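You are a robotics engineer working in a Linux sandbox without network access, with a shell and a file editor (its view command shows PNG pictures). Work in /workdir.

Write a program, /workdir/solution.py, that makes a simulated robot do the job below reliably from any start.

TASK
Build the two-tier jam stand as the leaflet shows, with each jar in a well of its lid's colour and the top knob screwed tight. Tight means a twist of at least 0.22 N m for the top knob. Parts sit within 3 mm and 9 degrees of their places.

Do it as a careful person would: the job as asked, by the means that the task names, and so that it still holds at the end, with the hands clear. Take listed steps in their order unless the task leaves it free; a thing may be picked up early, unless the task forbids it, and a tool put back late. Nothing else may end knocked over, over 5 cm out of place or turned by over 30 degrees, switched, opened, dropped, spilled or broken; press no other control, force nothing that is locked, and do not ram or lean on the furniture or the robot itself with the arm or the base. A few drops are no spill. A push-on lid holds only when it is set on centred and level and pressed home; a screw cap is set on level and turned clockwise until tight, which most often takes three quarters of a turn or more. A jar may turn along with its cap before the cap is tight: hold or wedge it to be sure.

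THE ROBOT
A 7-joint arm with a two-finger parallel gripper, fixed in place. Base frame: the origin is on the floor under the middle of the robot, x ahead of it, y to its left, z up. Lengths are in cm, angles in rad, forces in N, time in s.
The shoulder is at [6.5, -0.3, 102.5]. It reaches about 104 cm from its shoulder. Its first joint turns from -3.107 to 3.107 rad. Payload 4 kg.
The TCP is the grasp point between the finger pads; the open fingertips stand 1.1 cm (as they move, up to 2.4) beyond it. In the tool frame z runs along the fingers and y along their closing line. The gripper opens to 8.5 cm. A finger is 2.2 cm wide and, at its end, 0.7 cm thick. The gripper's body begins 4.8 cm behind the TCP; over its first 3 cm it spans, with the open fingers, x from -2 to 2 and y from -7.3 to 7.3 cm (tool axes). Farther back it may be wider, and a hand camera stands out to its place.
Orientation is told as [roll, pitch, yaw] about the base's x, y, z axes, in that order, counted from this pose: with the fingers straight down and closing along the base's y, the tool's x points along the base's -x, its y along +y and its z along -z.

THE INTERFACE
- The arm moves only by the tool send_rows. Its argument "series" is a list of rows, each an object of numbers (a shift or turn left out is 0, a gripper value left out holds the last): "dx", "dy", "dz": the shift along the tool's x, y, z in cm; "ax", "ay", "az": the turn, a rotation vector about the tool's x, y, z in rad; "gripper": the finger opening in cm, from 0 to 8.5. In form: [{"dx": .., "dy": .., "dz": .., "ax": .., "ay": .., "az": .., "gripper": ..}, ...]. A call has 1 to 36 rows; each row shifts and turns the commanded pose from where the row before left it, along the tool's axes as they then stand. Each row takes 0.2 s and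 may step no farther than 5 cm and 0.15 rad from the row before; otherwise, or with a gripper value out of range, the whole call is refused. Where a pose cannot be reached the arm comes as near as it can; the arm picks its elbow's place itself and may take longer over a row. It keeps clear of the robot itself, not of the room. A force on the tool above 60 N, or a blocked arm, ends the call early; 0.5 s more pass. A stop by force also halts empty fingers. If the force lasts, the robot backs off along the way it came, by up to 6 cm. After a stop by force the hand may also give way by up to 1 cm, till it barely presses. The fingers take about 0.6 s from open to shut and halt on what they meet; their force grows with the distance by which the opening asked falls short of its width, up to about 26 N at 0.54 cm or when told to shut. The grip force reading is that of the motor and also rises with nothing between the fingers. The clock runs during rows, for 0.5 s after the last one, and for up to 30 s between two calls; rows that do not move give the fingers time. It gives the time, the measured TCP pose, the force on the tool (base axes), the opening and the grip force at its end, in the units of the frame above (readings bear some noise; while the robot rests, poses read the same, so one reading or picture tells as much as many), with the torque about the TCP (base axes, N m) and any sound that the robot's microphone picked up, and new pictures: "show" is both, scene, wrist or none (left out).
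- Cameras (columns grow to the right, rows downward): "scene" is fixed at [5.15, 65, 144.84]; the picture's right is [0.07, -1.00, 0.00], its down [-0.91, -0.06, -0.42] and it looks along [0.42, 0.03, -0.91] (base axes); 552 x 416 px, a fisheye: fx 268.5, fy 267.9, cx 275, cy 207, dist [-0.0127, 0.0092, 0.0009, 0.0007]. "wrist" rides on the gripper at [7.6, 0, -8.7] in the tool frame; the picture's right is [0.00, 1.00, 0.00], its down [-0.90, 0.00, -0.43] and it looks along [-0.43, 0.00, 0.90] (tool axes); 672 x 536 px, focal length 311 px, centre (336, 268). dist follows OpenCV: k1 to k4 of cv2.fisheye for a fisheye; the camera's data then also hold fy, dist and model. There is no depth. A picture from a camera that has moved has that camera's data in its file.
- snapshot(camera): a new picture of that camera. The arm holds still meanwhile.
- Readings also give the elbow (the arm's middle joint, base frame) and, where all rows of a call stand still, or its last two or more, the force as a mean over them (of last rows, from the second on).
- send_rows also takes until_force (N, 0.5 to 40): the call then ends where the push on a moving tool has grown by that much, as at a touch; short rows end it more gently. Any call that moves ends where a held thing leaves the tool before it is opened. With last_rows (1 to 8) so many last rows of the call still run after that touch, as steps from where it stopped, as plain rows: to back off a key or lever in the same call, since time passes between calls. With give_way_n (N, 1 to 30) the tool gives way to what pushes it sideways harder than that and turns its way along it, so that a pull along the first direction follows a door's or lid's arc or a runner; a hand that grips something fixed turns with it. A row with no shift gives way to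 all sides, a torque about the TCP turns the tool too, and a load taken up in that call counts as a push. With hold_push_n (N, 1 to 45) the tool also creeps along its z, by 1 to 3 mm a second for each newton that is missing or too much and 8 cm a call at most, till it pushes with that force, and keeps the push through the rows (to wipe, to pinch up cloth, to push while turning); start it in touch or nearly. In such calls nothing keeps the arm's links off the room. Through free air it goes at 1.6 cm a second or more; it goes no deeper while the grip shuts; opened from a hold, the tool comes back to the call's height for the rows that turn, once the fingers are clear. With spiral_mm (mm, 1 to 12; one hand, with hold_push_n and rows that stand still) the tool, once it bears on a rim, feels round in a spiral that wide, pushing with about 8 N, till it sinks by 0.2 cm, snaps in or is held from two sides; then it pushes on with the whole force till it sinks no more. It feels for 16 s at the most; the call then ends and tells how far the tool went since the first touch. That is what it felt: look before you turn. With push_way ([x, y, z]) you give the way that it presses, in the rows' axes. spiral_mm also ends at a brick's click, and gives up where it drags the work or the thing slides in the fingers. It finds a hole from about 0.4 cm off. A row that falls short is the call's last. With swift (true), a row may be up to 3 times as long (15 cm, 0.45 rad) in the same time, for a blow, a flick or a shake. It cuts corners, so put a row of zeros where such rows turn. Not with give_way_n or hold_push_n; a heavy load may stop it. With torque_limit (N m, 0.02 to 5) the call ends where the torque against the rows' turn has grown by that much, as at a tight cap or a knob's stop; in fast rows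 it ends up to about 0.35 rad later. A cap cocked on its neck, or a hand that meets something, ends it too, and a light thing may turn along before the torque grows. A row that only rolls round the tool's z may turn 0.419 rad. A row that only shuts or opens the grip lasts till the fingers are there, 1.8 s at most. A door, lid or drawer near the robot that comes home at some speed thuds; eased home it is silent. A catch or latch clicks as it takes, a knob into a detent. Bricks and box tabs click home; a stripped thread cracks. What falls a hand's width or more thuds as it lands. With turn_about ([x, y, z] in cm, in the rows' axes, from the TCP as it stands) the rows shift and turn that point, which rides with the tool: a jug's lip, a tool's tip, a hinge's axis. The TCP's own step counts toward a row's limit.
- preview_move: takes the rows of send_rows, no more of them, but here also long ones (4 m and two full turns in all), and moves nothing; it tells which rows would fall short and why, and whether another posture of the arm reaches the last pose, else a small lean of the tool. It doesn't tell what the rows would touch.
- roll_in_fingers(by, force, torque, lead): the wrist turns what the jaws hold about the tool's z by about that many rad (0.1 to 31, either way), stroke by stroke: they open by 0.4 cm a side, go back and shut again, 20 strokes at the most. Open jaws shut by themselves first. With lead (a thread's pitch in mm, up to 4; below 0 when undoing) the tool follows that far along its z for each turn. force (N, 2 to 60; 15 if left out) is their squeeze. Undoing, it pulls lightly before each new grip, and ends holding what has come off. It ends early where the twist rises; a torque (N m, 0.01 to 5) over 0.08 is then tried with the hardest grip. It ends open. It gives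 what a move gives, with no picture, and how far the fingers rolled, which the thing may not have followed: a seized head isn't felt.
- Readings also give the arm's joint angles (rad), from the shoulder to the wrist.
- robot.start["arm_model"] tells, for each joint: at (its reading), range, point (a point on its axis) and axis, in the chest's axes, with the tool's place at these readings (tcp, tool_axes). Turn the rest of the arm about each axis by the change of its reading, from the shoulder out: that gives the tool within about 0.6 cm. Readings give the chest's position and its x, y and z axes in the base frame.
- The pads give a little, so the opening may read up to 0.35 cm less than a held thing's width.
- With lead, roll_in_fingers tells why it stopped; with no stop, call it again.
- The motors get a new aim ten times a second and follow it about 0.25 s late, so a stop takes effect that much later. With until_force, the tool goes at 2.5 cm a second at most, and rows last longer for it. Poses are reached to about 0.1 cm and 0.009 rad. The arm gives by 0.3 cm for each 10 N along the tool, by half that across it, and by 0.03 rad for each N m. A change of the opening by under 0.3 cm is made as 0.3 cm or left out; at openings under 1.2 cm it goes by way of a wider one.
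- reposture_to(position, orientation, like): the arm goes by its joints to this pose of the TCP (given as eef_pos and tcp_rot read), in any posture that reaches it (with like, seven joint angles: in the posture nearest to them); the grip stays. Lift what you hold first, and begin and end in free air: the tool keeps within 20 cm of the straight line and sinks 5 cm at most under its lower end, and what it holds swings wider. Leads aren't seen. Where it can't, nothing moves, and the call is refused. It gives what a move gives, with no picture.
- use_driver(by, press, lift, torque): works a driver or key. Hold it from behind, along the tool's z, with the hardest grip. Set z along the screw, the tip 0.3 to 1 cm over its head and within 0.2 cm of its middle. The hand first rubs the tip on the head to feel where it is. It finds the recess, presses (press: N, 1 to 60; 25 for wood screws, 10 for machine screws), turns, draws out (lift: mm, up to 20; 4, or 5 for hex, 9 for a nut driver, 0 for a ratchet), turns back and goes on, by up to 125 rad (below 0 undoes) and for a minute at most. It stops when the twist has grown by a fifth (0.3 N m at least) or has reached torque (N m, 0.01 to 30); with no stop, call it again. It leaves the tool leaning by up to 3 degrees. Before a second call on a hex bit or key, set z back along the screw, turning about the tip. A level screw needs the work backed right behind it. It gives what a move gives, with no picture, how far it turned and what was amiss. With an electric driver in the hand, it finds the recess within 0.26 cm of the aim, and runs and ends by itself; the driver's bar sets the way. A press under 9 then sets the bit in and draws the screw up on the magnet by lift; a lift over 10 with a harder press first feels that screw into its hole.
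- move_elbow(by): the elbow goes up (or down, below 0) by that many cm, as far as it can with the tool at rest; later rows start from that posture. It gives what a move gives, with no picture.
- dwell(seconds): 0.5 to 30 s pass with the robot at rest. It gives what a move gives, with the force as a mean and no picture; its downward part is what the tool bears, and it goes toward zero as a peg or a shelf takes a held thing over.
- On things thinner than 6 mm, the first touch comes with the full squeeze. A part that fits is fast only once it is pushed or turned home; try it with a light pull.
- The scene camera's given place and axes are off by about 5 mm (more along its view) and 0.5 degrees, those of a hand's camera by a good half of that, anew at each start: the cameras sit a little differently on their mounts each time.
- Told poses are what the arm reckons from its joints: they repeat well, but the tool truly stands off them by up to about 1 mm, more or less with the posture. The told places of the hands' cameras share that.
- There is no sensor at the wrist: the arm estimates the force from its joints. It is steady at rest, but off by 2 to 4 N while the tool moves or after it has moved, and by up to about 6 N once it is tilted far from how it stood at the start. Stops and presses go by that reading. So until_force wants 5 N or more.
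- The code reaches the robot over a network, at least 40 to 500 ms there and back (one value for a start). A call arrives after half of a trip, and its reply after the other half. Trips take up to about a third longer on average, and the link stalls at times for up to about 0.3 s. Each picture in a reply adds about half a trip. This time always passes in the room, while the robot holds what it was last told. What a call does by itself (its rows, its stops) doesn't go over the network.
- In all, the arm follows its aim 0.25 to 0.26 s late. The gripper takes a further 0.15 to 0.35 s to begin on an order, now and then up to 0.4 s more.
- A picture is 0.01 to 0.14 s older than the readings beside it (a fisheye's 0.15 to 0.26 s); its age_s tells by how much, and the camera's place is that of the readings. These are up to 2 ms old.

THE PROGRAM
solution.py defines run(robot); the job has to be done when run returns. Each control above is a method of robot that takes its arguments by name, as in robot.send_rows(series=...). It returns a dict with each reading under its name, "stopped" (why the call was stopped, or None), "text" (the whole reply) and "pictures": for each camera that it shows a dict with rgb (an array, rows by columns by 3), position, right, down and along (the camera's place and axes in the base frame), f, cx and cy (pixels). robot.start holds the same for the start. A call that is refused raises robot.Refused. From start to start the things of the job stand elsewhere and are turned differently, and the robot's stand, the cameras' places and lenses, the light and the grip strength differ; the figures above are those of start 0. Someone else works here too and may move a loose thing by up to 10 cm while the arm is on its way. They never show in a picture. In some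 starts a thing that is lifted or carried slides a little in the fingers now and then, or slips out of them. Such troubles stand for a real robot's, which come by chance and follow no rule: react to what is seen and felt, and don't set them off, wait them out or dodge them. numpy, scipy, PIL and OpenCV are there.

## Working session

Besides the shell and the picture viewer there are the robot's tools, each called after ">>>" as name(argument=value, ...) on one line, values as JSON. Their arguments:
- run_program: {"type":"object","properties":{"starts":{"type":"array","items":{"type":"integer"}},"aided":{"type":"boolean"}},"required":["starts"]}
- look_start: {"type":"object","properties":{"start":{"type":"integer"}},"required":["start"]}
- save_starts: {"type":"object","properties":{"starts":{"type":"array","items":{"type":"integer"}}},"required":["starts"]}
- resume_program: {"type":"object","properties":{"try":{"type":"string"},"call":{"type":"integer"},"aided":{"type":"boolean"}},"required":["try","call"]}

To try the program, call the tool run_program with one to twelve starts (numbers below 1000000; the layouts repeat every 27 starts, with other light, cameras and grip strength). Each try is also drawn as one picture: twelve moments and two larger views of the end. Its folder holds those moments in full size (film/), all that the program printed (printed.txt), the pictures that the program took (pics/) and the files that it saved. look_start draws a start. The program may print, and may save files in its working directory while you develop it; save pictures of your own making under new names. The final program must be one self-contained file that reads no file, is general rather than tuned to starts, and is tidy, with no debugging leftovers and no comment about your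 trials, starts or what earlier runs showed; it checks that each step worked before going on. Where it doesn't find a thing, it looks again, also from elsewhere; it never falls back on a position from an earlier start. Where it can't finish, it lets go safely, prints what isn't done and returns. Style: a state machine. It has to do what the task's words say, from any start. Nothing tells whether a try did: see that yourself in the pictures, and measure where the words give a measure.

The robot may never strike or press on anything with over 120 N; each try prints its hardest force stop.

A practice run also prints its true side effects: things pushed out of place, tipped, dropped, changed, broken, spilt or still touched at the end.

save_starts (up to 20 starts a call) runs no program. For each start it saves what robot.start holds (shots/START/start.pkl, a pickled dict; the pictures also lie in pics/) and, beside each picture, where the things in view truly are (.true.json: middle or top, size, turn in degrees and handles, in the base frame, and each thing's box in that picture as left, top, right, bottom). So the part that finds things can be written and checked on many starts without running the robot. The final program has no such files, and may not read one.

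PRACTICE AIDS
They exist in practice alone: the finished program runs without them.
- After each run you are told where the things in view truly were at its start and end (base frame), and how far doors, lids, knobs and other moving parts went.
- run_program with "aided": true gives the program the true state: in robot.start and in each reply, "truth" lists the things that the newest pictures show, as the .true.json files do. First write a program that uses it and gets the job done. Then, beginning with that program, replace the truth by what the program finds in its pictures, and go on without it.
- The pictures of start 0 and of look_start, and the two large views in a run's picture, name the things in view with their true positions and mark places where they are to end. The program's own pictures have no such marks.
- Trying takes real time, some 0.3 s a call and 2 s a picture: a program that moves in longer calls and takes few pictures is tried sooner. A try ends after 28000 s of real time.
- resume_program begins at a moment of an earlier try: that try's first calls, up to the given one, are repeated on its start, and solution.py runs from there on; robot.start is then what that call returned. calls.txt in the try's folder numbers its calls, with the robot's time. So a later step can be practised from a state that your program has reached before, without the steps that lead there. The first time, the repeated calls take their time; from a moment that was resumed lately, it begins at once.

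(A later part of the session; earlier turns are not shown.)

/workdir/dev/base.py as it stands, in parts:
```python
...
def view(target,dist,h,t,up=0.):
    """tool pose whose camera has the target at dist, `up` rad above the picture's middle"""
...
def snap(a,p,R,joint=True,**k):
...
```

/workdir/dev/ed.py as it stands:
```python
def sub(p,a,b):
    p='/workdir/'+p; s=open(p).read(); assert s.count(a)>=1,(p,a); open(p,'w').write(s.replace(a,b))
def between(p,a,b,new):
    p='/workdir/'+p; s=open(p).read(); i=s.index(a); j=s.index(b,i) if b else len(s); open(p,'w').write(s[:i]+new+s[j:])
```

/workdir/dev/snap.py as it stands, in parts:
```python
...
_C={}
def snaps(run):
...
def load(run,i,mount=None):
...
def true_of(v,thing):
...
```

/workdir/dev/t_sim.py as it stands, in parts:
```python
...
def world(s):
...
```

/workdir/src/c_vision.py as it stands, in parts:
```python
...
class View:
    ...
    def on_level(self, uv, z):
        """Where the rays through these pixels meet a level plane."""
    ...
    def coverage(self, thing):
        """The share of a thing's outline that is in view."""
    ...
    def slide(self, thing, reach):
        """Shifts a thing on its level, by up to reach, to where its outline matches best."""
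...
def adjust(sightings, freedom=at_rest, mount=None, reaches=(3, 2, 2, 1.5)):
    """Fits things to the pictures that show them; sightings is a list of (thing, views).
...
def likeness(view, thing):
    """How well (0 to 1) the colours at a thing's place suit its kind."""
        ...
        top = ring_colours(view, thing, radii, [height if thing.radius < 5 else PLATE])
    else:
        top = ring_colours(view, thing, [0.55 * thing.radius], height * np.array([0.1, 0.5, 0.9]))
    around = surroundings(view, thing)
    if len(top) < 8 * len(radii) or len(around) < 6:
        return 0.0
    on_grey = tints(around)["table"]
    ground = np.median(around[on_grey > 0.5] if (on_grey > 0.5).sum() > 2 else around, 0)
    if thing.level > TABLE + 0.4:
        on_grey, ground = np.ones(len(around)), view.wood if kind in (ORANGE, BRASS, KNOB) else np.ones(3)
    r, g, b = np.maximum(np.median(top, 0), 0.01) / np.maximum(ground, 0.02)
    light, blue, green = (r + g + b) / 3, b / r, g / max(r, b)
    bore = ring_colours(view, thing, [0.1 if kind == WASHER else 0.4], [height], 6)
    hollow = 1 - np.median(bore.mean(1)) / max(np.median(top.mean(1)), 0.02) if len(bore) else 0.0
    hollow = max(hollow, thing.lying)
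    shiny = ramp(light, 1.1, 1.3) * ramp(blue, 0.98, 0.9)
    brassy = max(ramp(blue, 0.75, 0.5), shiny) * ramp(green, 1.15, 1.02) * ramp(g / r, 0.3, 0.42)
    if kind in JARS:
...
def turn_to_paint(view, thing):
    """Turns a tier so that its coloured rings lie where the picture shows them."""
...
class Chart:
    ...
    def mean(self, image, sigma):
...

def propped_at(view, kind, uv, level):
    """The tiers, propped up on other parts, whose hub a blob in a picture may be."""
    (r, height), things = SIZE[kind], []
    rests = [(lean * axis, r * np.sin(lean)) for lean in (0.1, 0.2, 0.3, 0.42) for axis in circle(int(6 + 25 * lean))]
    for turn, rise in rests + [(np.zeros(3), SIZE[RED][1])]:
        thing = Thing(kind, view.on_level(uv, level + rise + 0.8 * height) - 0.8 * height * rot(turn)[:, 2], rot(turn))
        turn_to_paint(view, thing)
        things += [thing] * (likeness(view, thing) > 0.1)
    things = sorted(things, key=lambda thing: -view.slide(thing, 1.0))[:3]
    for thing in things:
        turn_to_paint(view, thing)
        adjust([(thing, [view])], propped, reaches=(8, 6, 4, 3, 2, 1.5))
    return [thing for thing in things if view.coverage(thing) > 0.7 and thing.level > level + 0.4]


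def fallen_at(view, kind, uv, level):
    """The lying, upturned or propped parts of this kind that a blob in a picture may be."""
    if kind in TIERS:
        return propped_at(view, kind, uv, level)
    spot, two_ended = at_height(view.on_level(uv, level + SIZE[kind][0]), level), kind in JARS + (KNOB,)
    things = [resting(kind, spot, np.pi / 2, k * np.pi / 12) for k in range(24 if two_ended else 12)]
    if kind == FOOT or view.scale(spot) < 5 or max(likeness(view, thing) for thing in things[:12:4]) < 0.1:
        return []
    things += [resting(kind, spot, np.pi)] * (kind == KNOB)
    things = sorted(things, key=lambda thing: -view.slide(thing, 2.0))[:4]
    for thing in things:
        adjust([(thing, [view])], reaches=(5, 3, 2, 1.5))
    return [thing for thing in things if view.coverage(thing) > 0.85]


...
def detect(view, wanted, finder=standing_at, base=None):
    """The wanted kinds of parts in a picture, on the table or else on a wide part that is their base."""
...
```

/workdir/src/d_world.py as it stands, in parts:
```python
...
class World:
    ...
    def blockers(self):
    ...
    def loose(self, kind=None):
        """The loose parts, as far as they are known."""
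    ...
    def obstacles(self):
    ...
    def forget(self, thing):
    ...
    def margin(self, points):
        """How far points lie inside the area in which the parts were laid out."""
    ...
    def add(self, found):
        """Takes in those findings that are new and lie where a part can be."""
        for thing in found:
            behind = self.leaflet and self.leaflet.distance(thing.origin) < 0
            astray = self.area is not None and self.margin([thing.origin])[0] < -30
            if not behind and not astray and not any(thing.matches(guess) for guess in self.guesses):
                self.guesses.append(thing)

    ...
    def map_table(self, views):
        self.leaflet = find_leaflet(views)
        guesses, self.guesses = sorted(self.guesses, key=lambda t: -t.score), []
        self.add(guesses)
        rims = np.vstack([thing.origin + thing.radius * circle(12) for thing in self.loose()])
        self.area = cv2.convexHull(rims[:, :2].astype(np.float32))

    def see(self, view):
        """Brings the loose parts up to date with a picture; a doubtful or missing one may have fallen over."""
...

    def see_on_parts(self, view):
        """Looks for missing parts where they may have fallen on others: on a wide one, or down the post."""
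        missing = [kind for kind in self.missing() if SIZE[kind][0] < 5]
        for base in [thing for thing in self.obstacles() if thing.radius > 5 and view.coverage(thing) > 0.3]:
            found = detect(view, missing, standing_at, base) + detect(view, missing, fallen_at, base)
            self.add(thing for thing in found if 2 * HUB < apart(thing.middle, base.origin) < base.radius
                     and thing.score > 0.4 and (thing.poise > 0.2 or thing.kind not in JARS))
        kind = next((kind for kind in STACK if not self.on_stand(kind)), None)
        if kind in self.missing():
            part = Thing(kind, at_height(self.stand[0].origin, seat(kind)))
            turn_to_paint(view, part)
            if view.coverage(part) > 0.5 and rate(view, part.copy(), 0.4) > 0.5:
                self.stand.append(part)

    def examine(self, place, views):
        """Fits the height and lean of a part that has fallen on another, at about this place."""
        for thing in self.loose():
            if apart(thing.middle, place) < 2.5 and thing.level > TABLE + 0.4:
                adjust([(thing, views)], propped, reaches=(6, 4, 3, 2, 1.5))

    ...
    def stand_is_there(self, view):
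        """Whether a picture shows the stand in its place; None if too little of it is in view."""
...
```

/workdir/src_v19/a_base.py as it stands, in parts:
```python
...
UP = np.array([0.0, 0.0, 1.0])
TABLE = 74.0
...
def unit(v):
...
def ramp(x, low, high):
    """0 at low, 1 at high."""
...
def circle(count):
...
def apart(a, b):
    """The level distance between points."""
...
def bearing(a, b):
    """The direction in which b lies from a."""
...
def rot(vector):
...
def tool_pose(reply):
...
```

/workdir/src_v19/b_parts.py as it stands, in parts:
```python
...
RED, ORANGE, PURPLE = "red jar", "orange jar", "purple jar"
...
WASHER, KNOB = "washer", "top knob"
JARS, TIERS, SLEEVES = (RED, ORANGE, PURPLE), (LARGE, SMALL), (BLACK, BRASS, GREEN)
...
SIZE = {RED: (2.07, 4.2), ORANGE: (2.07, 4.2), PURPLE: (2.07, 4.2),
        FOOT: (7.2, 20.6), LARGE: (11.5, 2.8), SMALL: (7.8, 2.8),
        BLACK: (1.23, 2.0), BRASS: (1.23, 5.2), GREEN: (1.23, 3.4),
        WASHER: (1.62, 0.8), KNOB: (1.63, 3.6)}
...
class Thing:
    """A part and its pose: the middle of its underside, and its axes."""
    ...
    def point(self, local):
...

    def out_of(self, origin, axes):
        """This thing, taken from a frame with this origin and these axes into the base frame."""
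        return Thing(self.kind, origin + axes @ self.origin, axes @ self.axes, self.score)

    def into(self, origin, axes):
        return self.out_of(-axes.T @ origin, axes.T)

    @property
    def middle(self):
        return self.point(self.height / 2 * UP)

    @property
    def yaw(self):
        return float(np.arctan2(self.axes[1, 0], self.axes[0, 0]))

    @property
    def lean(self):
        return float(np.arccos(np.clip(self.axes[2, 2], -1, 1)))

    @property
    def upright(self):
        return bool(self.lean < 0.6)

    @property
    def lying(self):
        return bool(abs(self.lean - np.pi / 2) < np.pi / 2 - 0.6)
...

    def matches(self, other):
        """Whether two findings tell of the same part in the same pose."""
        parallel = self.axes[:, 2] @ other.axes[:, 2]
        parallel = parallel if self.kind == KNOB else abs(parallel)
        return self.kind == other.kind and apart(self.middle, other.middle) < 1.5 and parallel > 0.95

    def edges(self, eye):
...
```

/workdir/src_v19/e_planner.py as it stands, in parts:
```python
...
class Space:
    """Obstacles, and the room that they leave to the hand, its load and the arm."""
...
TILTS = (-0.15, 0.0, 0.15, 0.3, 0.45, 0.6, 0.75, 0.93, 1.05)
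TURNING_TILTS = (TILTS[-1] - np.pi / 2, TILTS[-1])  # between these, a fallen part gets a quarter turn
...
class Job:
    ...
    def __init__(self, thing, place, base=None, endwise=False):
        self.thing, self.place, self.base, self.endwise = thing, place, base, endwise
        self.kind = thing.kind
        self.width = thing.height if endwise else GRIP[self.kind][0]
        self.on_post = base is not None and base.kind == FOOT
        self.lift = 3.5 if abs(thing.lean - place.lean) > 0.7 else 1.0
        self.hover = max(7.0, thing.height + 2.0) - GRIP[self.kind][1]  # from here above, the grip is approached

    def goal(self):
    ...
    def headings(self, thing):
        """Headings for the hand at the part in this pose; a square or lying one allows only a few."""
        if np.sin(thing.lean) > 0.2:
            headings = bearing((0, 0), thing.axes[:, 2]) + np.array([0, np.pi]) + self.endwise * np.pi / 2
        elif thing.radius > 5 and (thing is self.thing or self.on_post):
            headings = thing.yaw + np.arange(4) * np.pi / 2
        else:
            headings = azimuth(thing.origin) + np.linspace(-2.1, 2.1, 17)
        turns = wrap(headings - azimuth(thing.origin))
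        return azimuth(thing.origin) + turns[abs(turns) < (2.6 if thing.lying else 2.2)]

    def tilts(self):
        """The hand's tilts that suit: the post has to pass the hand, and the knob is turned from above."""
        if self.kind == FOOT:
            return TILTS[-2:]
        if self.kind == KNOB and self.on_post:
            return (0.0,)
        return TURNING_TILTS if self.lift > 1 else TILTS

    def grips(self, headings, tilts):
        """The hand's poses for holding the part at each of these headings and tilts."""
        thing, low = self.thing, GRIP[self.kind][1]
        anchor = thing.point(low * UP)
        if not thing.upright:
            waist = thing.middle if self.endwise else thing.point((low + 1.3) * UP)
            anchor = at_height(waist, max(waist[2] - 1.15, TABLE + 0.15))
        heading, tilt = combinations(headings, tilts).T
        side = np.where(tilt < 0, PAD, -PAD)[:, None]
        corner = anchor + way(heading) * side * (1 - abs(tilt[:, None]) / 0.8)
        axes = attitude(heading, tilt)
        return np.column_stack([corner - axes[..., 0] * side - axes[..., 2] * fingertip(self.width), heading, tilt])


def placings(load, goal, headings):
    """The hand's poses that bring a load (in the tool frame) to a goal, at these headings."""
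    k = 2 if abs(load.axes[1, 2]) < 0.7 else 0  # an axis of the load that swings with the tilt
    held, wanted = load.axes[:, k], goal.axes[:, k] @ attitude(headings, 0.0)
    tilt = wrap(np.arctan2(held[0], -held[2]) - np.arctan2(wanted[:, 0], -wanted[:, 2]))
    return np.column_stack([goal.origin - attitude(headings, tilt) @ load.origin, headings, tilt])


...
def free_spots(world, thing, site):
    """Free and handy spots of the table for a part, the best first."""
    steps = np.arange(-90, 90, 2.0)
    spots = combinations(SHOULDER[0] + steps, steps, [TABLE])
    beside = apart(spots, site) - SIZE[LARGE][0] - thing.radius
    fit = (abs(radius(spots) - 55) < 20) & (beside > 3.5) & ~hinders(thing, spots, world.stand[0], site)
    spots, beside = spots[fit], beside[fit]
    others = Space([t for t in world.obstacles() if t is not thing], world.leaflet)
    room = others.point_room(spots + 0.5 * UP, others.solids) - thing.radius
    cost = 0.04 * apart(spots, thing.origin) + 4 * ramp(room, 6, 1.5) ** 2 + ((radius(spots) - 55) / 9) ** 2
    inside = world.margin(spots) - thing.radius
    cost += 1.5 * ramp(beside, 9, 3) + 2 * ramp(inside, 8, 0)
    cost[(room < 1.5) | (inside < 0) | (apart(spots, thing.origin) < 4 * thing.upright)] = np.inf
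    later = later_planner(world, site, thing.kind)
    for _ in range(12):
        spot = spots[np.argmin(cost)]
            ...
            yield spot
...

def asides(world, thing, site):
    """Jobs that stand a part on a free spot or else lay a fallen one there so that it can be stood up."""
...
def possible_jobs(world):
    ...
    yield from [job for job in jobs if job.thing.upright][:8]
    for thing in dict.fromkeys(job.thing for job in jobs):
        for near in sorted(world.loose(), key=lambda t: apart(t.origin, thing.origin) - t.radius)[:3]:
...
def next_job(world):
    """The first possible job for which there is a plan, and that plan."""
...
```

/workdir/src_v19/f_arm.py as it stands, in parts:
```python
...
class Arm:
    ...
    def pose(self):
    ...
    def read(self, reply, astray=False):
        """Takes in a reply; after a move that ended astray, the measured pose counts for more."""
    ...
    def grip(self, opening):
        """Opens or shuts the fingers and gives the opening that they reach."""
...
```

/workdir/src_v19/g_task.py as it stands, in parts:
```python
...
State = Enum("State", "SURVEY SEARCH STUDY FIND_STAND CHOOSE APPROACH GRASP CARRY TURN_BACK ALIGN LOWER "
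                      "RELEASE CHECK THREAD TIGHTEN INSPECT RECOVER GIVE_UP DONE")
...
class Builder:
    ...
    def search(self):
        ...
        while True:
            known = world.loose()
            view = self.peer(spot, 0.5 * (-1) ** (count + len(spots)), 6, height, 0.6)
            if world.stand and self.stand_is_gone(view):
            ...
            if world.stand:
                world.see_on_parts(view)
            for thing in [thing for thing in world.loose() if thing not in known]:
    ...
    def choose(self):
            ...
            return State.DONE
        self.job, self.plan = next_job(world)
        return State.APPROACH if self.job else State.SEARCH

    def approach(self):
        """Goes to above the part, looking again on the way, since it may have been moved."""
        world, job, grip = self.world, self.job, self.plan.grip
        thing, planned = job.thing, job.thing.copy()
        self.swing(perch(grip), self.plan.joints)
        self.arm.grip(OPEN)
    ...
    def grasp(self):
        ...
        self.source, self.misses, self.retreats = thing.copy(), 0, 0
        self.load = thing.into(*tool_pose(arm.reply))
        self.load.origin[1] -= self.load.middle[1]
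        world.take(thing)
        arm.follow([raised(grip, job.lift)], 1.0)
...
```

```bash
cd /workdir && python - <<'E'
exec(open('/workdir/dev/ed.py').read())
sub('src/b_parts.py','''    def matches(self, other):
        """Whether two findings tell of the same part in the same pose."""
        parallel = self.axes[:, 2] @ other.axes[:, 2]
        parallel = parallel if self.kind == KNOB else abs(parallel)
        return self.kind == other.kind and apart(self.middle, other.middle) < 1.5 and parallel > 0.95
''','''    @property
    def aloft(self):
        """Whether the thing rests on another part."""
        return bool(self.level > TABLE + 0.4)

    def matches(self, other):
        """Whether two findings tell of the same part in the same pose."""
        parallel = self.axes[:, 2] @ other.axes[:, 2]
        parallel = parallel if self.kind == KNOB else abs(parallel)
        return self.kind == other.kind and np.linalg.norm(self.middle - other.middle) < 1.5 and parallel > 0.95
''')
sub('src/c_vision.py',"    if thing.level > TABLE + 0.4:\n","    if thing.aloft:\n")
between('src/c_vision.py','def propped_at(','def fallen_at(','''def propped_at(view, kind, uv):
    """The tiers, propped up on other parts, whose hub a blob in a picture may be."""
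    (r, height), things = SIZE[kind], []
    rests = [(lean * axis, r * np.sin(lean)) for lean in (0.1, 0.2, 0.3, 0.42) for axis in circle(int(6 + 25 * lean))]
    for turn, rise in rests + [(np.zeros(3), SIZE[RED][1])]:
        hub, axes = view.on_level(uv, TABLE + rise + 0.8 * height), rot(turn)
        things.append(Thing(kind, hub - 0.8 * height * axes[:, 2], axes))
        turn_to_paint(view, things[-1])
    things = [thing for thing in things if likeness(view, thing) > 0.1]
    things = sorted(things, key=lambda thing: -view.slide(thing, 1.0))[:3]
    for thing in things:
        turn_to_paint(view, thing)
        adjust([(thing, [view])], propped, reaches=(8, 6, 4, 3, 2, 1.5))
    return [thing for thing in things if thing.aloft and view.coverage(thing) > 0.7]


''')
sub('src/c_vision.py',"return propped_at(view, kind, uv, level)","return propped_at(view, kind, uv)")
sub('src/d_world.py','''        for thing in found:
            behind =''','''        for thing in sorted(found, key=lambda t: -t.score):
            behind =''')
sub('src/d_world.py','''        guesses, self.guesses = sorted(self.guesses, key=lambda t: -t.score), []
''','''        guesses, self.guesses = self.guesses, []
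''')
sub('src/d_world.py','''    def see_on_parts(self, view):
        """Looks for missing parts where they may have fallen on others: on a wide one, or down the post."""
        missing = [kind for kind in self.missing() if SIZE[kind][0] < 5]
''','''    def see_on_parts(self, view, missing):
        """Looks for missing parts where they may have fallen on others: on a wide one, or down the post."""
        small = [kind for kind in missing if SIZE[kind][0] < 5]
''')
sub('src/d_world.py',"found = detect(view, missing, standing_at, base) + detect(view, missing, fallen_at, base)","found = detect(view, small, standing_at, base) + detect(view, small, fallen_at, base)")
sub('src/d_world.py',"if apart(thing.middle, place) < 2.5 and thing.level > TABLE + 0.4:","if apart(thing.middle, place) < 2.5 and (thing.aloft or thing.kind in TIERS):")
sub('src/d_world.py','"""Fits the height and lean of a part that has fallen on another, at about this place."""','"""Fits the height and lean of a part that may have fallen on another, at about this place."""')
sub('src/g_task.py',"            known = world.loose()\n","            known, missing = world.loose(), world.missing()\n")
sub('src/g_task.py',"world.see_on_parts(view)","world.see_on_parts(view, missing | world.missing())")
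sub('src/g_task.py','''        self.job, self.plan = next_job(world)
        return State.APPROACH if self.job else State.SEARCH
''','''        self.job, self.plan = next_job(world)
        if self.job:
            return State.APPROACH
        for thing in world.loose():  # the parts that are due may not be where they seem to be
            if thing.kind in {place.kind for place in places}:
                world.forget(thing)
        return State.SEARCH
''')
sub('src/g_task.py','''        self.load = thing.into(*tool_pose(arm.reply))
        self.load.origin[1] -= self.load.middle[1]
''','''        self.load = between_pads(thing.into(*tool_pose(arm.reply)))
''')
sub('src/e_planner.py','''def placings(load, goal, headings):''','''def between_pads(load):
    """A load (in the tool frame) as the pads set it: midway between them, and square to them."""
    axis, middle = load.axes[:, 2], load.middle
    square = unit(axis * ([0, 1, 0] if abs(axis[1]) > 0.7 else [1, 0, 1]))
    return Thing(load.kind, middle * [1, 0, 1] - load.height / 2 * square, rot(np.cross(axis, square)) @ load.axes)


def placings(load, goal, headings):''')
sub('src/e_planner.py','''        self.lift = 3.5 if abs(thing.lean - place.lean) > 0.7 else 1.0
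''','''        self.turning = abs(thing.lean - place.lean) > 0.7
        self.lift = 3.5 if self.turning or (thing.aloft and self.kind in TIERS) else 1.0
''')
sub('src/e_planner.py',"return TURNING_TILTS if self.lift > 1 else TILTS","return TURNING_TILTS if self.turning else TILTS")
sub('src/e_planner.py','''        if np.sin(thing.lean) > 0.2:
            headings = bearing((0, 0), thing.axes[:, 2]) + np.array([0, np.pi]) + self.endwise * np.pi / 2
        elif thing.radius > 5 and (thing is self.thing or self.on_post):
            headings = thing.yaw + np.arange(4) * np.pi / 2
''','''        if thing.radius > 5 and (thing is self.thing or self.on_post):
            headings = thing.yaw + np.arange(4) * np.pi / 2
        elif np.sin(thing.lean) > 0.2:
            headings = bearing((0, 0), thing.axes[:, 2]) + np.array([0, np.pi]) + self.endwise * np.pi / 2
''')
sub('src/e_planner.py','''        anchor = thing.point(low * UP)
''','''        anchor = thing.point((low + 1.8 * thing.lean * (self.kind in TIERS)) * UP)
''')
sub('src/e_planner.py',"    others = Space([t for t in world.obstacles() if t is not thing], world.leaflet)","    others = Space([t for t in world.obstacles() if t is not thing or thing.aloft], world.leaflet)")
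sub('src/e_planner.py',"    inside = world.margin(spots) - thing.radius\n","    inside = world.margin(spots) - min(thing.radius, 7)\n")
sub('src/e_planner.py','''        if not thing.upright:
            yield from asides(world, thing, site)''','''        if thing.aloft or not thing.upright:
            yield from asides(world, thing, site)''')
sub('src/e_planner.py',"    for thing in dict.fromkeys(job.thing for job in jobs):","    for thing in dict.fromkeys(job.thing for job in jobs if job.thing.score > 0.45):")
E
grep -n "\.level" src/*.py; cat dev/t_sim.py; cat dev/t_over.py
```

```text
src/b_parts.py:200:        return bool(self.level > TABLE + 0.4)
src/b_parts.py:233:    thing.origin += spot - at_height(thing.middle, thing.level)
src/d_world.py:170:                    fallen += fallen_at(view, thing.kind, view.project(thing.middle), thing.level)
src/e_planner.py:550:        yield Thing(source.kind, source.origin + spot - at_height(source.middle, source.level), source.axes)
src/g_task.py:147:                views = [self.peer(thing.middle, turn, 14, thing.level + 13, 0.75) for turn in (-0.9, 0.9)]
exec(open('/workdir/dev/data.py').read())
WS=pickle.load(open('/workdir/dev/worlds.pkl','rb'))
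def world(s):
    d=WS[s]; w=World(); w.area=d['area']; w.leaflet=Leaflet.__new__(Leaflet); w.leaflet.__dict__=d['leaflet']
    w.guesses=[Thing(*t) for t in d['things'] if w.leaflet.distance(t[1])>1]
    for t in true_things(s):
        if Counter(x.kind for x in w.guesses)[t.kind]<COUNT[t.kind] and all(apart(x.origin,t.origin)>2 for x in w.guesses): t.score=.8; w.guesses.append(t)
    f=w.loose(FOOT)[0]; w.guesses.remove(f); w.stand=[f]; f.axes=[t for t in true_things(s) if t.kind==FOOT][0].axes
    return w
for s in (map(int,sys.argv[1:]) if sys.argv[1:] else WS):
    w=world(s); out=[]; T0=time.time()
    print(s,'foot r',round(float(radius(w.stand[0].origin))),'missing',dict(w.wanted()-Counter(t.kind for t in w.loose())))
    import os; rng=np.random.default_rng(s)
    for t in w.loose():
        if t.radius<5 and t.kind!=WASHER and rng.random()<float(os.environ.get('FALL',0)): t.take_pose(resting(t.kind,t.origin,np.pi if t.kind not in SLEEVES and rng.random()<.25 else np.pi/2,rng.random()*6.28))
    for n in range(50):
        if not open_places(w)[0]: break
        t0=time.time(); job,plan=next_job(w)
        if not job: out.append('STUCK '+open_places(w)[0][0].kind+str([(round(float(radius(t.origin))),round(float(apart(t.origin,w.stand[0].origin)))) for t in w.loose(open_places(w)[0][0].kind)])); break
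        out.append(f"{'' if job.base else '*'}{job.kind[:3]}{'' if job.thing.upright else '[%.0f>%.0f%s]'%(job.thing.lean/1.57,job.place.lean/1.57,'e'*job.endwise)}(r{radius(job.thing.origin):.0f} h{plan.grip[3]-azimuth(plan.grip):.1f} t{plan.grip[4]:.2f} {time.time()-t0:.0f}s)")
        g=job.goal()
        if not job.base and g.radius>5: g.axes=job.thing.axes
        job.thing.take_pose(g); w.handled[job.thing]+=1
        if job.base: w.guesses.remove(job.thing); w.stand.append(job.thing)
    print('  ',' '.join(o for o in out if o[0] in '*S' or 'FALL' not in os.environ),round(time.time()-T0),flush=True)
exec(open('/workdir/dev/t_sim.py').read().split("for s in (map")[0])
from multiprocessing import Pool
def rows(route,step=2.5):
    legs=[]
    for a,b in zip(route,route[1:]):
        if span(a,b)>.02:
            sh=(1-np.cos(np.linspace(0,np.pi,int(1.6*span(a,b)/step)+3)))/2; legs.extend(a+np.outer(sh[1:],b-a))
    return np.array(legs)
def one(s):
    w=world(s); out=[]
    for n in range(50):
        if not open_places(w)[0]: break
        job,plan=next_job(w)
        if not job: print('STUCK',s); break
        load=job.thing.into(plan.grip[:3],axes_at(plan.grip)); t0=time.process_time()
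        r=Planner(w,job.thing).delivery(job,load,raised(plan.grip,job.lift),posture(raised(plan.grip,job.lift),0,int(plan.joints[5]<0))); t0=time.process_time()-t0
        P=rows(r); M=P[:,:3]+axes_at(P)@load.origin; R=job.thing.radius
        L=[t for t in w.loose() if t is not job.thing]
        ol=np.array([any(apart(m,t.origin)<R+t.radius-.5 for t in L) for m in M]); os_=np.array([any(apart(m,t.origin)<R+t.radius-.5 for t in w.stand if t is not job.thing) for m in M])
        out.append((job.kind,bool(job.base),len(P),ol,os_,M[:,2]-TABLE,t0))
        g=job.goal()
        if not job.base and g.radius>5: g.axes=job.thing.axes
        job.thing.take_pose(g); w.handled[job.thing]+=1
        if job.base: w.guesses.remove(job.thing); w.stand.append(job.thing)
    return out
if __name__=='__main__':
    O=sum(Pool(4).map(one,list(WS)),[])
    for k in SIZE:
        X=[o for o in O if o[0]==k and o[1]]
        if X: print(f"{k:13} n{len(X)} rows {np.mean([o[2] for o in X]):.0f} all: over loose {np.mean([o[3].mean() for o in X]):.2f} stand {np.mean([o[4].mean() for o in X]):.2f} h {np.mean([o[5].mean() for o in X]):.1f} | early: loose {np.mean([o[3][3:17].mean() for o in X]):.2f} stand {np.mean([o[4][3:17].mean() for o in X]):.2f} h {np.mean([o[5][3:17].mean() for o in X]):.1f} cpu {np.max([o[6] for o in X]):.1f}")
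    print('asides',sum(not o[1] for o in O))
```

```bash
cd /workdir && cat > dev/t_srch.py <<'E'
import sys; A=sys.argv; sys.argv=['x']
exec(open('/workdir/dev/snap.py').read())
def desc(t): return (t.kind,np.round(t.origin,2).tolist(),round(t.lean,2),round(t.score,2))
def test(run,i):
    w,v=load(run,i); known,missing=w.loose(),w.missing(); t0=time.time()
    w.see(v); w.stand_is_there(v); w.see_on_parts(v,missing|w.missing()); new=[t for t in w.loose() if t not in known]
    print(run,i,dict(missing),'new',[desc(t) for t in new],round(time.time()-t0,1))
    if new:
        V=[]
        for k in (1,2):
            _,u=load(run,i+k,w.mount); u.blockers=w.blockers(); w.see(u); V.append(u)
        w.examine(new[0].middle,V)
        print('   after',[(desc(t),true_of(V[0],t) and (np.round(t.middle-true_of(V[0],t)['centre'],2).tolist(),true_of(V[0],t).get('tilt'))) for t in w.loose() if t not in known],dict(w.missing()))
        job,plan=next_job(w)
        print('   job',job and (desc(job.thing),bool(job.base),desc(job.goal()),plan.grip.round(2)))
if len(A)>1: test(A[1],int(A[2]))
else:
  for run in ['028_start7','028_start14','028_start12','028_start15','028_start17','028_start18','028_start16','028_start19']:
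    S=snaps(run)
    for i,d in enumerate(S):
        if d['state']=='search' and S[i-1]['state']!='search': test(run,i)
    _C.clear()
E
python dev/t_srch.py 2>&1 | cut -c1-220
```

```text
028_start7 32 {'black sleeve': 1} new [('black sleeve', [13.93, 61.43, 75.23], 1.57, 0.63)] 2.2
   after [(('black sleeve', [14.0, 61.49, 75.23], 1.57, np.float64(0.72)), ([0.04, -0.08, 0.03], 90))] {}
   job (('black sleeve', [14.0, 61.49, 75.23], 1.57, np.float64(0.72)), False, ('black sleeve', [16.85, 58.53, 75.23], 1.57, 0.0), array([13.49, 62.36, 76.68,  0.38,  0.15]))
028_start7 49 {'large tier': 1} new [('large tier', [41.8, 60.72, 76.56], 0.23, 0.55)] 3.7
   after [(('large tier', [41.83, 60.77, 76.57], 0.23, np.float64(0.7)), None)] {'red jar': 1}
   job (('large tier', [41.83, 60.77, 76.57], 0.23, np.float64(0.7)), True, ('large tier', [48.64, 44.86, 78.0], 0.0, 0.0), array([41.69, 60.16, 80.52,  1.04,  0.75]))
028_start14 30 {'large tier': 1} new [('large tier', [26.92, 61.0, 74.62], 0.05, 0.51)] 3.0
   after [(('large tier', [26.94, 60.96, 74.58], 0.05, np.float64(0.66)), ([-0.01, -0.0, -0.03], 3))] {}
   job (('large tier', [26.94, 60.96, 74.58], 0.05, np.float64(0.66)), True, ('large tier', [42.71, 51.36, 78.0], 0.0, 0.0), array([26.11, 60.27, 78.06,  0.74,  0.93]))
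028_start14 45 {'orange jar': 1} new [('orange jar', [38.85, 38.37, 76.07], 1.57, 0.49)] 3.0
   after [(('orange jar', [38.82, 38.42, 76.07], 1.57, np.float64(0.68)), ([0.04, 0.02, -0.03], 90))] {}
   job (('orange jar', [38.82, 38.42, 76.07], 1.57, np.float64(0.68)), False, ('orange jar', [23.87, 60.95, 76.07], 1.57, 0.0), array([37.28, 35.86, 77.36,  1.03,  0.3 ]))
028_start14 58 {'orange jar': 1} new [('orange jar', [28.8, 64.56, 74.0], 0.0, 0.6)] 1.4
   after [(('orange jar', [28.8, 64.53, 74.0], 0.0, np.float64(0.76)), ([-0.0, -0.07, 0.0], 0))] {}
   job (('orange jar', [28.8, 64.53, 74.0], 0.0, np.float64(0.76)), True, ('orange jar', [44.2, 60.16, 78.49], 0.03, 0.0), array([28.75, 64.41, 77.76,  1.23,  0.15]))
028_start14 73 {'red jar': 1} new [('red jar', [48.86, 38.56, 74.0], 0.0, 0.64)] 3.7
   after [(('red jar', [48.86, 38.5, 74.0], 0.0, np.float64(0.84)), ([-0.04, 0.0, 0.0], 0))] {}
   job (('red jar', [48.86, 38.5, 74.0], 0.0, np.float64(0.84)), True, ('red jar', [37.64, 58.72, 78.71], 0.03, 0.0), array([48.92, 38.22, 77.84,  1.78,  0.3 ]))
028_start14 78 {'red jar': 1} new [('red jar', [45.5, 42.09, 79.0], 0.0, 0.74)] 2.4
   after [(('red jar', [45.24, 42.18, 79.21], 0.06, np.float64(0.78)), ([0.06, 0.05, 0.0], 3))] {}
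   job (('red jar', [45.24, 42.18, 79.21], 0.06, np.float64(0.78)), False, ('red jar', [54.0, 32.0, 74.0], 0.0, 0.0), array([45.12, 41.95, 83.05,  0.82,  0.3 ]))
028_start14 141 {} new [] 1.1
028_start12 31 {'black sleeve': 1} new [] 2.1
028_start12 37 {'black sleeve': 1} new [] 3.1
028_start12 59 {'red jar': 1} new [('red jar', [67.18, 11.87, 74.0], 0.0, 0.66)] 1.6
   after [(('red jar', [67.24, 11.81, 74.0], 0.0, np.float64(0.86)), ([0.04, -0.09, 0.0], 0))] {}
   job (('red jar', [67.24, 11.81, 74.0], 0.0, np.float64(0.86)), True, ('red jar', [67.46, 33.33, 78.73], 0.0, 0.0), array([67.1 , 11.79, 77.76,  0.19,  0.15]))
028_start12 69 {'orange jar': 1} new [('orange jar', [49.04, 17.7, 74.0], 0.0, 0.67)] 2.9
   after [(('orange jar', [49.05, 17.67, 74.0], 0.0, np.float64(0.78)), ([0.05, -0.13, 0.0], 0))] {}
   job (('orange jar', [49.05, 17.67, 74.0], 0.0, np.float64(0.78)), True, ('orange jar', [63.34, 38.32, 78.55], 0.03, 0.0), array([48.93, 17.62, 77.76,  0.39,  0.15]))
028_start12 79 {'orange jar': 1} new [('orange jar', [39.64, 17.93, 74.0], 0.0, 0.68)] 2.9
   after [(('orange jar', [39.74, 17.93, 74.0], 0.0, np.float64(0.79)), ([0.04, -0.07, 0.0], 0))] {}
   job (('orange jar', [39.74, 17.93, 74.0], 0.0, np.float64(0.79)), True, ('orange jar', [66.84, 26.48, 78.58], 0.03, 0.0), array([39.64, 17.83, 77.76,  0.75,  0.15]))
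028_start12 89 {'red jar': 1} new [('red jar', [44.89, 45.68, 74.0], 0.0, 0.65)] 2.0
   after [(('red jar', [45.0, 45.69, 74.0], 0.0, np.float64(0.86)), ([0.1, -0.01, 0.0], 0))] {}
   job (('red jar', [45.0, 45.69, 74.0], 0.0, np.float64(0.86)), True, ('red jar', [56.88, 39.0, 78.73], 0.04, 0.0), array([44.91, 45.59, 77.76,  0.86,  0.15]))
028_start12 122 {'brass sleeve': 1} new [('brass sleeve', [57.88, 11.98, 74.0], 0.0, 0.57)] 4.7
   after [(('brass sleeve', [57.95, 11.96, 74.0], 0.0, np.float64(0.79)), None)] {}
   job (('brass sleeve', [57.95, 11.96, 74.0], 0.0, np.float64(0.79)), True, ('brass sleeve', [59.25, 30.59, 80.8], 0.0, 0.0), array([57.27, 11.8 , 79.18,  0.23,  0.6 ]))
028_start12 131 {'small tier': 1} new [('small tier', [62.39, -1.22, 74.0], 0.0, 0.52)] 3.7
   after [(('small tier', [62.41, -1.26, 74.01], 0.0, np.float64(0.75)), ([0.01, -0.06, 0.01], 0))] {}
   job (('small tier', [62.41, -1.26, 74.01], 0.0, np.float64(0.75)), True, ('small tier', [59.24, 30.63, 86.0], 0.0, 0.0), array([61.71, -1.34, 78.09,  0.11,  0.6 ]))
028_start12 167 {'washer': 1} new [('washer', [40.45, 49.7, 74.0], 0.0, 0.69)] 2.2
   after [(('washer', [40.51, 49.74, 74.0], 0.0, np.float64(0.87)), None)] {}
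   job (('washer', [40.51, 49.74, 74.0], 0.0, np.float64(0.87)), True, ('washer', [59.24, 30.62, 92.2], 0.0, 0.0), array([40.32, 49.47, 76.69,  0.96,  0.3 ]))
028_start15 22 {'large tier': 1} new [('large tier', [34.15, 45.85, 74.0], 0.0, 0.45)] 1.9
   after [(('large tier', [34.17, 45.84, 74.04], 0.0, np.float64(0.63)), ([-0.03, 0.04, 0.04], 0))] {}
   job (('large tier', [34.17, 45.84, 74.04], 0.0, np.float64(0.63)), True, ('large tier', [53.94, 41.94, 78.0], 0.0, 0.0), array([33.27, 46.4 , 77.44, -0.55,  0.93]))
028_start15 31 {'red jar': 1} new [('red jar', [63.3, 31.26, 76.07], 1.57, 0.48)] 2.3
   after [(('red jar', [63.32, 31.32, 76.07], 1.57, np.float64(0.68)), ([0.03, 0.13, -0.03], 90))] {}
   job (('red jar', [63.32, 31.32, 76.07], 1.57, np.float64(0.68)), False, ('red jar', [32.0, 48.0, 74.0], 0.0, 0.0), array([65.03, 28.57, 77.39, -1.01, -0.52]))
028_start15 47 {'orange jar': 1} new [('orange jar', [34.75, 33.16, 76.07], 1.57, 0.51)] 2.7
   after [(('orange jar', [34.77, 33.28, 76.07], 1.57, np.float64(0.66)), ([-0.05, 0.08, -0.03], 90))] {}
   job (('orange jar', [34.77, 33.28, 76.07], 1.57, np.float64(0.66)), False, ('orange jar', [32.0, 50.0, 74.0], 0.0, 0.0), array([37.82, 32.2 , 77.39, -0.34, -0.52]))
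028_start15 76 {'orange jar': 1} new [('orange jar', [84.33, 16.66, 74.0], 0.0, 0.6)] 2.7
   after [(('orange jar', [84.34, 16.69, 74.0], 0.0, np.float64(0.76)), ([0.04, 0.09, 0.0], 0))] {}
   job (('orange jar', [84.34, 16.69, 74.0], 0.0, np.float64(0.76)), True, ('orange jar', [55.14, 33.21, 78.77], 0.03, 0.0), array([83.73, 16.56, 77.85,  0.21,  0.6 ]))
028_start15 91 {'red jar': 1} new [('red jar', [57.65, 3.6, 74.0], 0.0, 0.61)] 1.7
   after [(('red jar', [57.7, 3.59, 74.0], 0.0, np.float64(0.8)), ([0.1, 0.09, 0.0], 0))] {}
   job (('red jar', [57.7, 3.59, 74.0], 0.0, np.float64(0.8)), True, ('red jar', [48.78, 34.96, 78.9], 0.02, 0.0), array([5.770e+01, 3.590e+00, 7.762e+01, 7.000e-02, 0.000e+00]))
028_start15 108 {'small tier': 1} new [('small tier', [70.07, 18.49, 74.0], 0.0, 0.51)] 3.7
   after [(('small tier', [70.11, 18.47, 74.0], 0.0, np.float64(0.7)), ([0.01, 0.07, -0.0], 0))] {}
   job (('small tier', [70.11, 18.47, 74.0], 0.0, np.float64(0.7)), True, ('small tier', [53.93, 41.87, 86.0], 0.0, 0.0), array([69.58, 18.  , 78.08,  0.72,  0.6 ]))
028_start15 122 {'purple jar': 1} new [('purple jar', [55.96, 25.4, 74.0], 0.0, 0.55)] 3.0
   after [(('purple jar', [56.0, 25.43, 74.0], 0.0, np.float64(0.78)), ([-0.0, 0.13, 0.0], 0))] {}
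   job (('purple jar', [56.0, 25.43, 74.0], 0.0, np.float64(0.78)), True, ('purple jar', [57.74, 38.74, 86.69], 0.01, 0.0), array([55.57, 24.78, 77.77,  1.  ,  0.75]))
028_start15 156 {'top knob': 1} new [('top knob', [49.67, 25.6, 75.63], 1.57, 0.41)] 4.3
   after [(('top knob', [49.67, 25.57, 75.63], 1.57, np.float64(0.61)), None)] {}
   job (('top knob', [49.67, 25.57, 75.63], 1.57, np.float64(0.61)), False, ('top knob', [57.61, 19.2, 75.63], 1.57, 0.0), array([46.82, 24.91, 77.02,  0.23,  0.3 ]))
028_start17 14 {'black sleeve': 1} new [('black sleeve', [40.85, 35.5, 75.23], 1.57, 0.5)] 2.3
   after [(('black sleeve', [40.91, 35.37, 75.23], 1.57, np.float64(0.77)), ([0.03, -0.04, 0.03], 90))] {}
   job (('black sleeve', [40.91, 35.37, 75.23], 1.57, np.float64(0.77)), False, ('black sleeve', [34.0, 48.0, 74.0], 0.0, 0.0), array([38.69, 35.81, 76.75,  2.94, -0.52]))
028_start17 27 {'large tier': 1} new [('large tier', [20.72, 61.57, 74.0], 0.0, 0.5)] 2.2
   after [(('large tier', [20.74, 61.49, 73.99], 0.01, np.float64(0.66)), ([-0.06, -0.02, -0.01], 0))] {}
   job (('large tier', [20.74, 61.49, 73.99], 0.01, np.float64(0.66)), True, ('large tier', [50.58, 34.29, 78.0], 0.0, 0.0), array([21.33, 60.6 , 77.4 ,  2.15,  0.93]))
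028_start17 36 {'red jar': 1} new [('red jar', [55.55, 48.52, 74.0], 0.0, 0.64)] 1.9
   after [(('red jar', [55.56, 48.54, 74.0], 0.0, np.float64(0.81)), ([-0.04, 0.04, 0.0], 0))] {}
   job (('red jar', [55.56, 48.54, 74.0], 0.0, np.float64(0.81)), True, ('red jar', [57.08, 40.25, 78.68], 0.0, 0.0), array([55.53, 48.4 , 77.76,  1.3 ,  0.15]))
028_start17 51 {'orange jar': 1} new [('orange jar', [50.86, 17.79, 74.0], 0.0, 0.61)] 2.4
   after [(('orange jar', [50.88, 17.72, 74.0], 0.0, np.float64(0.74)), ([-0.02, -0.08, 0.0], 0))] {}
   job (('orange jar', [50.88, 17.72, 74.0], 0.0, np.float64(0.74)), True, ('orange jar', [51.17, 43.08, 78.65], 0.04, 0.0), array([50.83, 17.59, 77.76,  1.16,  0.15]))
028_start17 71 {'orange jar': 1} new [('orange jar', [61.31, 2.95, 74.0], 0.0, 0.62)] 1.8
   after [(('orange jar', [61.31, 2.85, 74.0], 0.0, np.float64(0.76)), ([-0.09, -0.05, 0.0], 0))] {}
   job (('orange jar', [61.31, 2.85, 74.0], 0.0, np.float64(0.76)), True, ('orange jar', [49.92, 25.75, 78.88], 0.04, 0.0), array([61.21,  2.94, 77.76, -0.74,  0.15]))
028_start17 94 {'brass sleeve': 1} new [('brass sleeve', [16.63, 43.42, 74.0], 0.0, 0.46)] 4.7
   after [(('brass sleeve', [16.72, 43.39, 74.0], 0.0, np.float64(0.78)), None)] {}
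   job (('brass sleeve', [16.72, 43.39, 74.0], 0.0, np.float64(0.78)), True, ('brass sleeve', [50.63, 34.42, 80.8], 0.0, 0.0), array([16.11, 43.03, 79.18,  0.54,  0.6 ]))
028_start17 104 {'small tier': 1} new [('small tier', [67.24, 21.9, 74.0], 0.0, 0.52)] 3.6
   after [(('small tier', [67.26, 21.87, 73.92], 0.0, np.float64(0.72)), ([-0.05, 0.07, -0.08], 0))] {}
   job (('small tier', [67.26, 21.87, 73.92], 0.0, np.float64(0.72)), True, ('small tier', [50.6, 34.38, 86.0], 0.0, 0.0), array([66.73, 21.8 , 78.04,  0.12,  0.45]))
028_start17 113 {'purple jar': 1} new [('purple jar', [67.09, 23.32, 74.0], 0.0, 0.56)] 1.2
   after [(('purple jar', [67.03, 23.27, 74.0], 0.0, np.float64(0.82)), ([-0.07, -0.03, 0.0], 0))] {}
   job (('purple jar', [67.03, 23.27, 74.0], 0.0, np.float64(0.82)), True, ('purple jar', [54.3, 37.8, 86.71], 0.0, 0.0), array([66.9 , 23.23, 77.76,  0.36,  0.15]))
028_start17 118 {'purple jar': 1} new [('purple jar', [62.63, 28.29, 74.0], 0.0, 0.5)] 1.3
   after [(('purple jar', [62.65, 28.25, 74.0], 0.0, np.float64(0.71)), ([-0.05, 0.05, 0.0], 0))] {}
   job (('purple jar', [62.65, 28.25, 74.0], 0.0, np.float64(0.71)), True, ('purple jar', [54.28, 37.78, 86.71], 0.0, 0.0), array([62.77, 28.18, 77.76, -0.59, -0.15]))
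028_start17 151 {'washer': 1} new [('washer', [-1.4, 57.82, 74.0], 0.0, 0.69)] 1.5
   after [(('washer', [-1.37, 57.81, 74.0], 0.0, np.float64(0.86)), None)] {}
   job (('washer', [-1.37, 57.81, 74.0], 0.0, np.float64(0.86)), True, ('washer', [50.53, 34.4, 92.2], 0.0, 0.0), array([-1.33, 57.49, 76.69,  1.7 ,  0.3 ]))
028_start17 160 {'top knob': 1} new [('top knob', [40.15, 17.03, 74.0], 0.0, 0.39)] 3.6
   after [(('top knob', [40.14, 16.81, 77.6], 3.14, np.float64(0.63)), None)] {}
   job (('top knob', [40.14, 16.81, 77.6], 3.14, np.float64(0.63)), False, ('top knob', [59.47, 10.96, 75.63], 1.57, 0.0), array([39.21, 17.44, 76.26, -0.59,  1.05]))
028_start18 27 {} new [] 0.9
028_start18 29 {'black sleeve': 1} new [] 1.2
028_start18 89 {'large tier': 1} new [('large tier', [27.28, 52.4, 74.0], 0.0, 0.53)] 2.2
   after [(('large tier', [27.32, 52.4, 73.99], 0.0, np.float64(0.71)), ([0.02, -0.1, -0.01], 0))] {}
   job (('large tier', [27.32, 52.4, 73.99], 0.0, np.float64(0.71)), True, ('large tier', [49.39, 30.48, 78.0], 0.0, 0.0), array([26.46, 51.77, 77.39,  0.63,  0.93]))
028_start18 105 {'orange jar': 1} new [('orange jar', [56.99, 16.99, 74.0], 0.0, 0.61)] 2.8
   after [(('orange jar', [56.94, 16.98, 74.0], 0.0, np.float64(0.79)), ([-0.06, -0.12, 0.0], 0))] {}
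   job (('orange jar', [56.94, 16.98, 74.0], 0.0, np.float64(0.79)), True, ('orange jar', [51.29, 39.03, 78.52], 0.03, 0.0), array([56.83, 17.07, 77.76, -0.73,  0.15]))
028_start18 115 {'orange jar': 1} new [('orange jar', [48.34, 0.68, 74.0], 0.0, 0.63)] 2.3
   after [(('orange jar', [48.34, 0.69, 74.0], 0.0, np.float64(0.78)), ([-0.06, -0.01, 0.0], 0))] {}
   job (('orange jar', [48.34, 0.69, 74.0], 0.0, np.float64(0.78)), True, ('orange jar', [57.96, 28.8, 78.66], 0.04, 0.0), array([4.820e+01, 6.900e-01, 7.776e+01, 2.000e-02, 1.500e-01]))
028_start18 130 {'red jar': 1} new [('red jar', [52.15, 8.12, 74.0], 0.0, 0.65)] 2.1
   after [(('red jar', [52.16, 8.08, 74.0], 0.0, np.float64(0.86)), ([-0.04, -0.12, 0.0], 0))] {}
   job (('red jar', [52.16, 8.08, 74.0], 0.0, np.float64(0.86)), True, ('red jar', [54.3, 23.4, 78.96], 0.05, 0.0), array([51.75,  7.89, 77.88,  0.44,  0.45]))
028_start18 181 {'purple jar': 1} new [('purple jar', [71.14, 11.19, 74.0], 0.0, 0.61)] 0.8
   after [(('purple jar', [71.16, 11.15, 74.0], 0.0, np.float64(0.85)), ([-0.04, -0.15, 0.0], 0))] {}
   job (('purple jar', [71.16, 11.15, 74.0], 0.0, np.float64(0.85)), True, ('purple jar', [45.13, 27.93, 86.78], 0.02, 0.0), array([70.87, 11.1 , 77.84,  0.17,  0.3 ]))
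028_start18 202 {'top knob': 1} new [('top knob', [45.76, 52.57, 77.6], 3.14, 0.54)] 3.2
   after [(('top knob', [45.73, 52.51, 77.6], 3.14, np.float64(0.67)), None)] {}
   job (('top knob', [45.73, 52.51, 77.6], 3.14, np.float64(0.67)), False, ('top knob', [35.76, 48.36, 75.63], 1.57, 0.0), array([44.69, 52.08, 76.26,  0.4 ,  1.05]))
028_start16 30 {} new [('black sleeve', [19.12, 44.76, 74.0], 0.0, 0.43)] 1.0
   after [(('black sleeve', [19.14, 44.75, 74.0], 0.0, np.float64(0.74)), ([-0.06, -0.05, 0.0], 0))] {}
   job (('black sleeve', [19.14, 44.75, 74.0], 0.0, np.float64(0.74)), False, ('black sleeve', [6.0, 52.0, 74.0], 0.0, 0.0), array([19.13, 44.42, 76.94,  1.55,  0.3 ]))
028_start16 52 {'orange jar': 1} new [('orange jar', [17.39, 39.34, 74.0], 0.0, 0.62)] 2.6
   after [(('orange jar', [17.43, 39.23, 74.0], 0.0, np.float64(0.75)), ([0.03, -0.07, 0.0], 0))] {}
   job (('orange jar', [17.43, 39.23, 74.0], 0.0, np.float64(0.75)), True, ('orange jar', [34.5, 54.55, 78.52], 0.02, 0.0), array([17.43, 39.23, 77.62,  1.02,  0.  ]))
028_start16 62 {'orange jar': 1} new [('orange jar', [38.55, 29.17, 74.0], 0.0, 0.66)] 3.2
   after [(('orange jar', [38.54, 29.1, 74.0], 0.0, np.float64(0.76)), ([-0.06, -0.1, 0.0], 0))] {}
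   job (('orange jar', [38.54, 29.1, 74.0], 0.0, np.float64(0.76)), True, ('orange jar', [43.66, 46.55, 78.62], 0.04, 0.0), array([38.64, 29.  , 77.76,  2.3 ,  0.15]))
028_start16 77 {'red jar': 1} new [('red jar', [40.28, 26.03, 74.0], 0.0, 0.64)] 2.8
   after [(('red jar', [40.31, 25.96, 74.0], 0.0, np.float64(0.84)), ([-0.09, -0.04, 0.0], 0))] {}
   job (('red jar', [40.31, 25.96, 74.0], 0.0, np.float64(0.84)), True, ('red jar', [41.75, 40.39, 78.92], 0.05, 0.0), array([40.13, 25.73, 77.84,  0.91,  0.3 ]))
028_start16 105 {'brass sleeve': 1} new [] 2.9
028_start19 27 {} new [('black sleeve', [38.7, 15.59, 74.0], 0.0, 0.46)] 1.9
   after [(('black sleeve', [38.68, 15.59, 74.0], 0.0, np.float64(0.74)), None)] {}
   job (('black sleeve', [38.68, 15.59, 74.0], 0.0, np.float64(0.74)), True, ('black sleeve', [59.13, 8.07, 76.0], 0.0, 0.0), array([37.99, 16.4 , 76.65, -0.87,  0.93]))
028_start19 38 {'large tier': 1} new [('large tier', [49.86, 29.86, 74.0], 0.0, 0.45)] 2.2
   after [(('large tier', [49.86, 29.88, 73.99], 0.0, np.float64(0.62)), ([-0.04, -0.02, -0.01], 0))] {}
   job (('large tier', [49.86, 29.88, 73.99], 0.0, np.float64(0.62)), True, ('large tier', [59.1, 8.04, 78.0], 0.0, 0.0), array([49.41, 28.91, 77.39,  1.14,  0.93]))
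028_start19 94 {'small tier': 1} new [('small tier', [72.83, -15.24, 74.0], 0.0, 0.5)] 3.7
   after [(('small tier', [72.82, -15.2, 74.0], 0.0, np.float64(0.7)), ([0.03, -0.0, -0.0], 0))] {}
   job (('small tier', [72.82, -15.2, 74.0], 0.0, np.float64(0.7)), True, ('small tier', [59.12, 8.02, 86.0], 0.0, 0.0), array([ 72.62, -14.35,  77.98,  -1.33,   0.75]))
028_start19 126 {'green sleeve': 1} new [('green sleeve', [70.89, -13.96, 75.23], 1.57, 0.58)] 1.6
   after [(('green sleeve', [70.9, -14.05, 75.23], 1.57, np.float64(0.7)), None)] {}
   job (('green sleeve', [70.9, -14.05, 75.23], 1.57, np.float64(0.7)), False, ('green sleeve', [60.0, -14.0, 74.0], 0.0, 0.0), array([ 67.  , -13.34,  76.28,  -0.18,   1.05]))
028_start19 139 {'washer': 1} new [('washer', [41.39, 33.25, 74.0], 0.0, 0.63)] 1.7
   after [(('washer', [41.41, 33.28, 74.0], 0.0, np.float64(0.82)), None)] {}
   job (('washer', [41.41, 33.28, 74.0], 0.0, np.float64(0.82)), True, ('washer', [59.09, 8.12, 92.2], 0.0, 0.0), array([41.18, 33.06, 76.69,  0.75,  0.3 ]))
028_start19 148 {'top knob': 1} new [] 5.0
```

```bash
cd /workdir && python - <<'E'
exec(open('/workdir/dev/ed.py').read())
sub('dev/t_over.py',"M[:,2]-TABLE,t0))","M[:,2]-TABLE,t0,np.array([cv2.pointPolygonTest(EXT,(float(p[0]),float(p[1])),True) for p in M])))")
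sub('dev/t_over.py',"    w=world(s); out=[]\n","    w=world(s); out=[]; l=w.leaflet; EXT=cv2.convexHull(np.vstack([w.area[:,0],(l.middle+np.outer((-18,18),l.along))[:,:2]]).astype(np.float32))\n    if sys.argv[1:]: w.area=EXT\n")
sub('dev/t_over.py',"cpu {np.max","risk {np.mean([(o[5]*ramp(o[7],20,2)).mean() for o in X]):.1f} {np.mean([(o[5]*ramp(o[7],20,2))[3:17].mean() for o in X]):.1f} cpu {np.max")
E
time python dev/t_over.py
```

```text
STUCK 21
STUCK 19
STUCK 12
red jar       n48 rows 37 all: over loose 0.05 stand 0.34 h 7.8 | early: loose 0.05 stand 0.09 h 6.8 risk 3.1 3.5 cpu 0.7
orange jar    n48 rows 39 all: over loose 0.09 stand 0.36 h 8.2 | early: loose 0.14 stand 0.06 h 7.5 risk 3.1 4.2 cpu 1.4
purple jar    n48 rows 41 all: over loose 0.00 stand 0.31 h 11.3 | early: loose 0.00 stand 0.01 h 7.0 risk 4.0 3.3 cpu 0.7
large tier    n12 rows 42 all: over loose 0.43 stand 0.21 h 11.9 | early: loose 0.16 stand 0.03 h 8.5 risk 5.0 3.1 cpu 0.3
small tier    n12 rows 44 all: over loose 0.31 stand 0.44 h 13.8 | early: loose 0.04 stand 0.04 h 9.3 risk 3.8 3.0 cpu 0.4
black sleeve  n12 rows 36 all: over loose 0.04 stand 0.47 h 9.9 | early: loose 0.08 stand 0.12 h 7.1 risk 3.4 4.0 cpu 1.4
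brass sleeve  n12 rows 37 all: over loose 0.02 stand 0.34 h 12.0 | early: loose 0.03 stand 0.05 h 8.4 risk 4.1 4.7 cpu 1.2
green sleeve  n11 rows 36 all: over loose 0.00 stand 0.25 h 12.4 | early: loose 0.00 stand 0.03 h 5.7 risk 4.5 2.3 cpu 1.4
washer        n11 rows 44 all: over loose 0.01 stand 0.16 h 10.9 | early: loose 0.03 stand 0.00 h 4.3 risk 6.0 3.4 cpu 1.6
top knob      n9 rows 33 all: over loose 0.00 stand 0.32 h 13.4 | early: loose 0.00 stand 0.06 h 8.1 risk 6.4 5.1 cpu 0.3
asides 29
real	1m46.149s
user	3m17.526s
sys	0m2.441s
```

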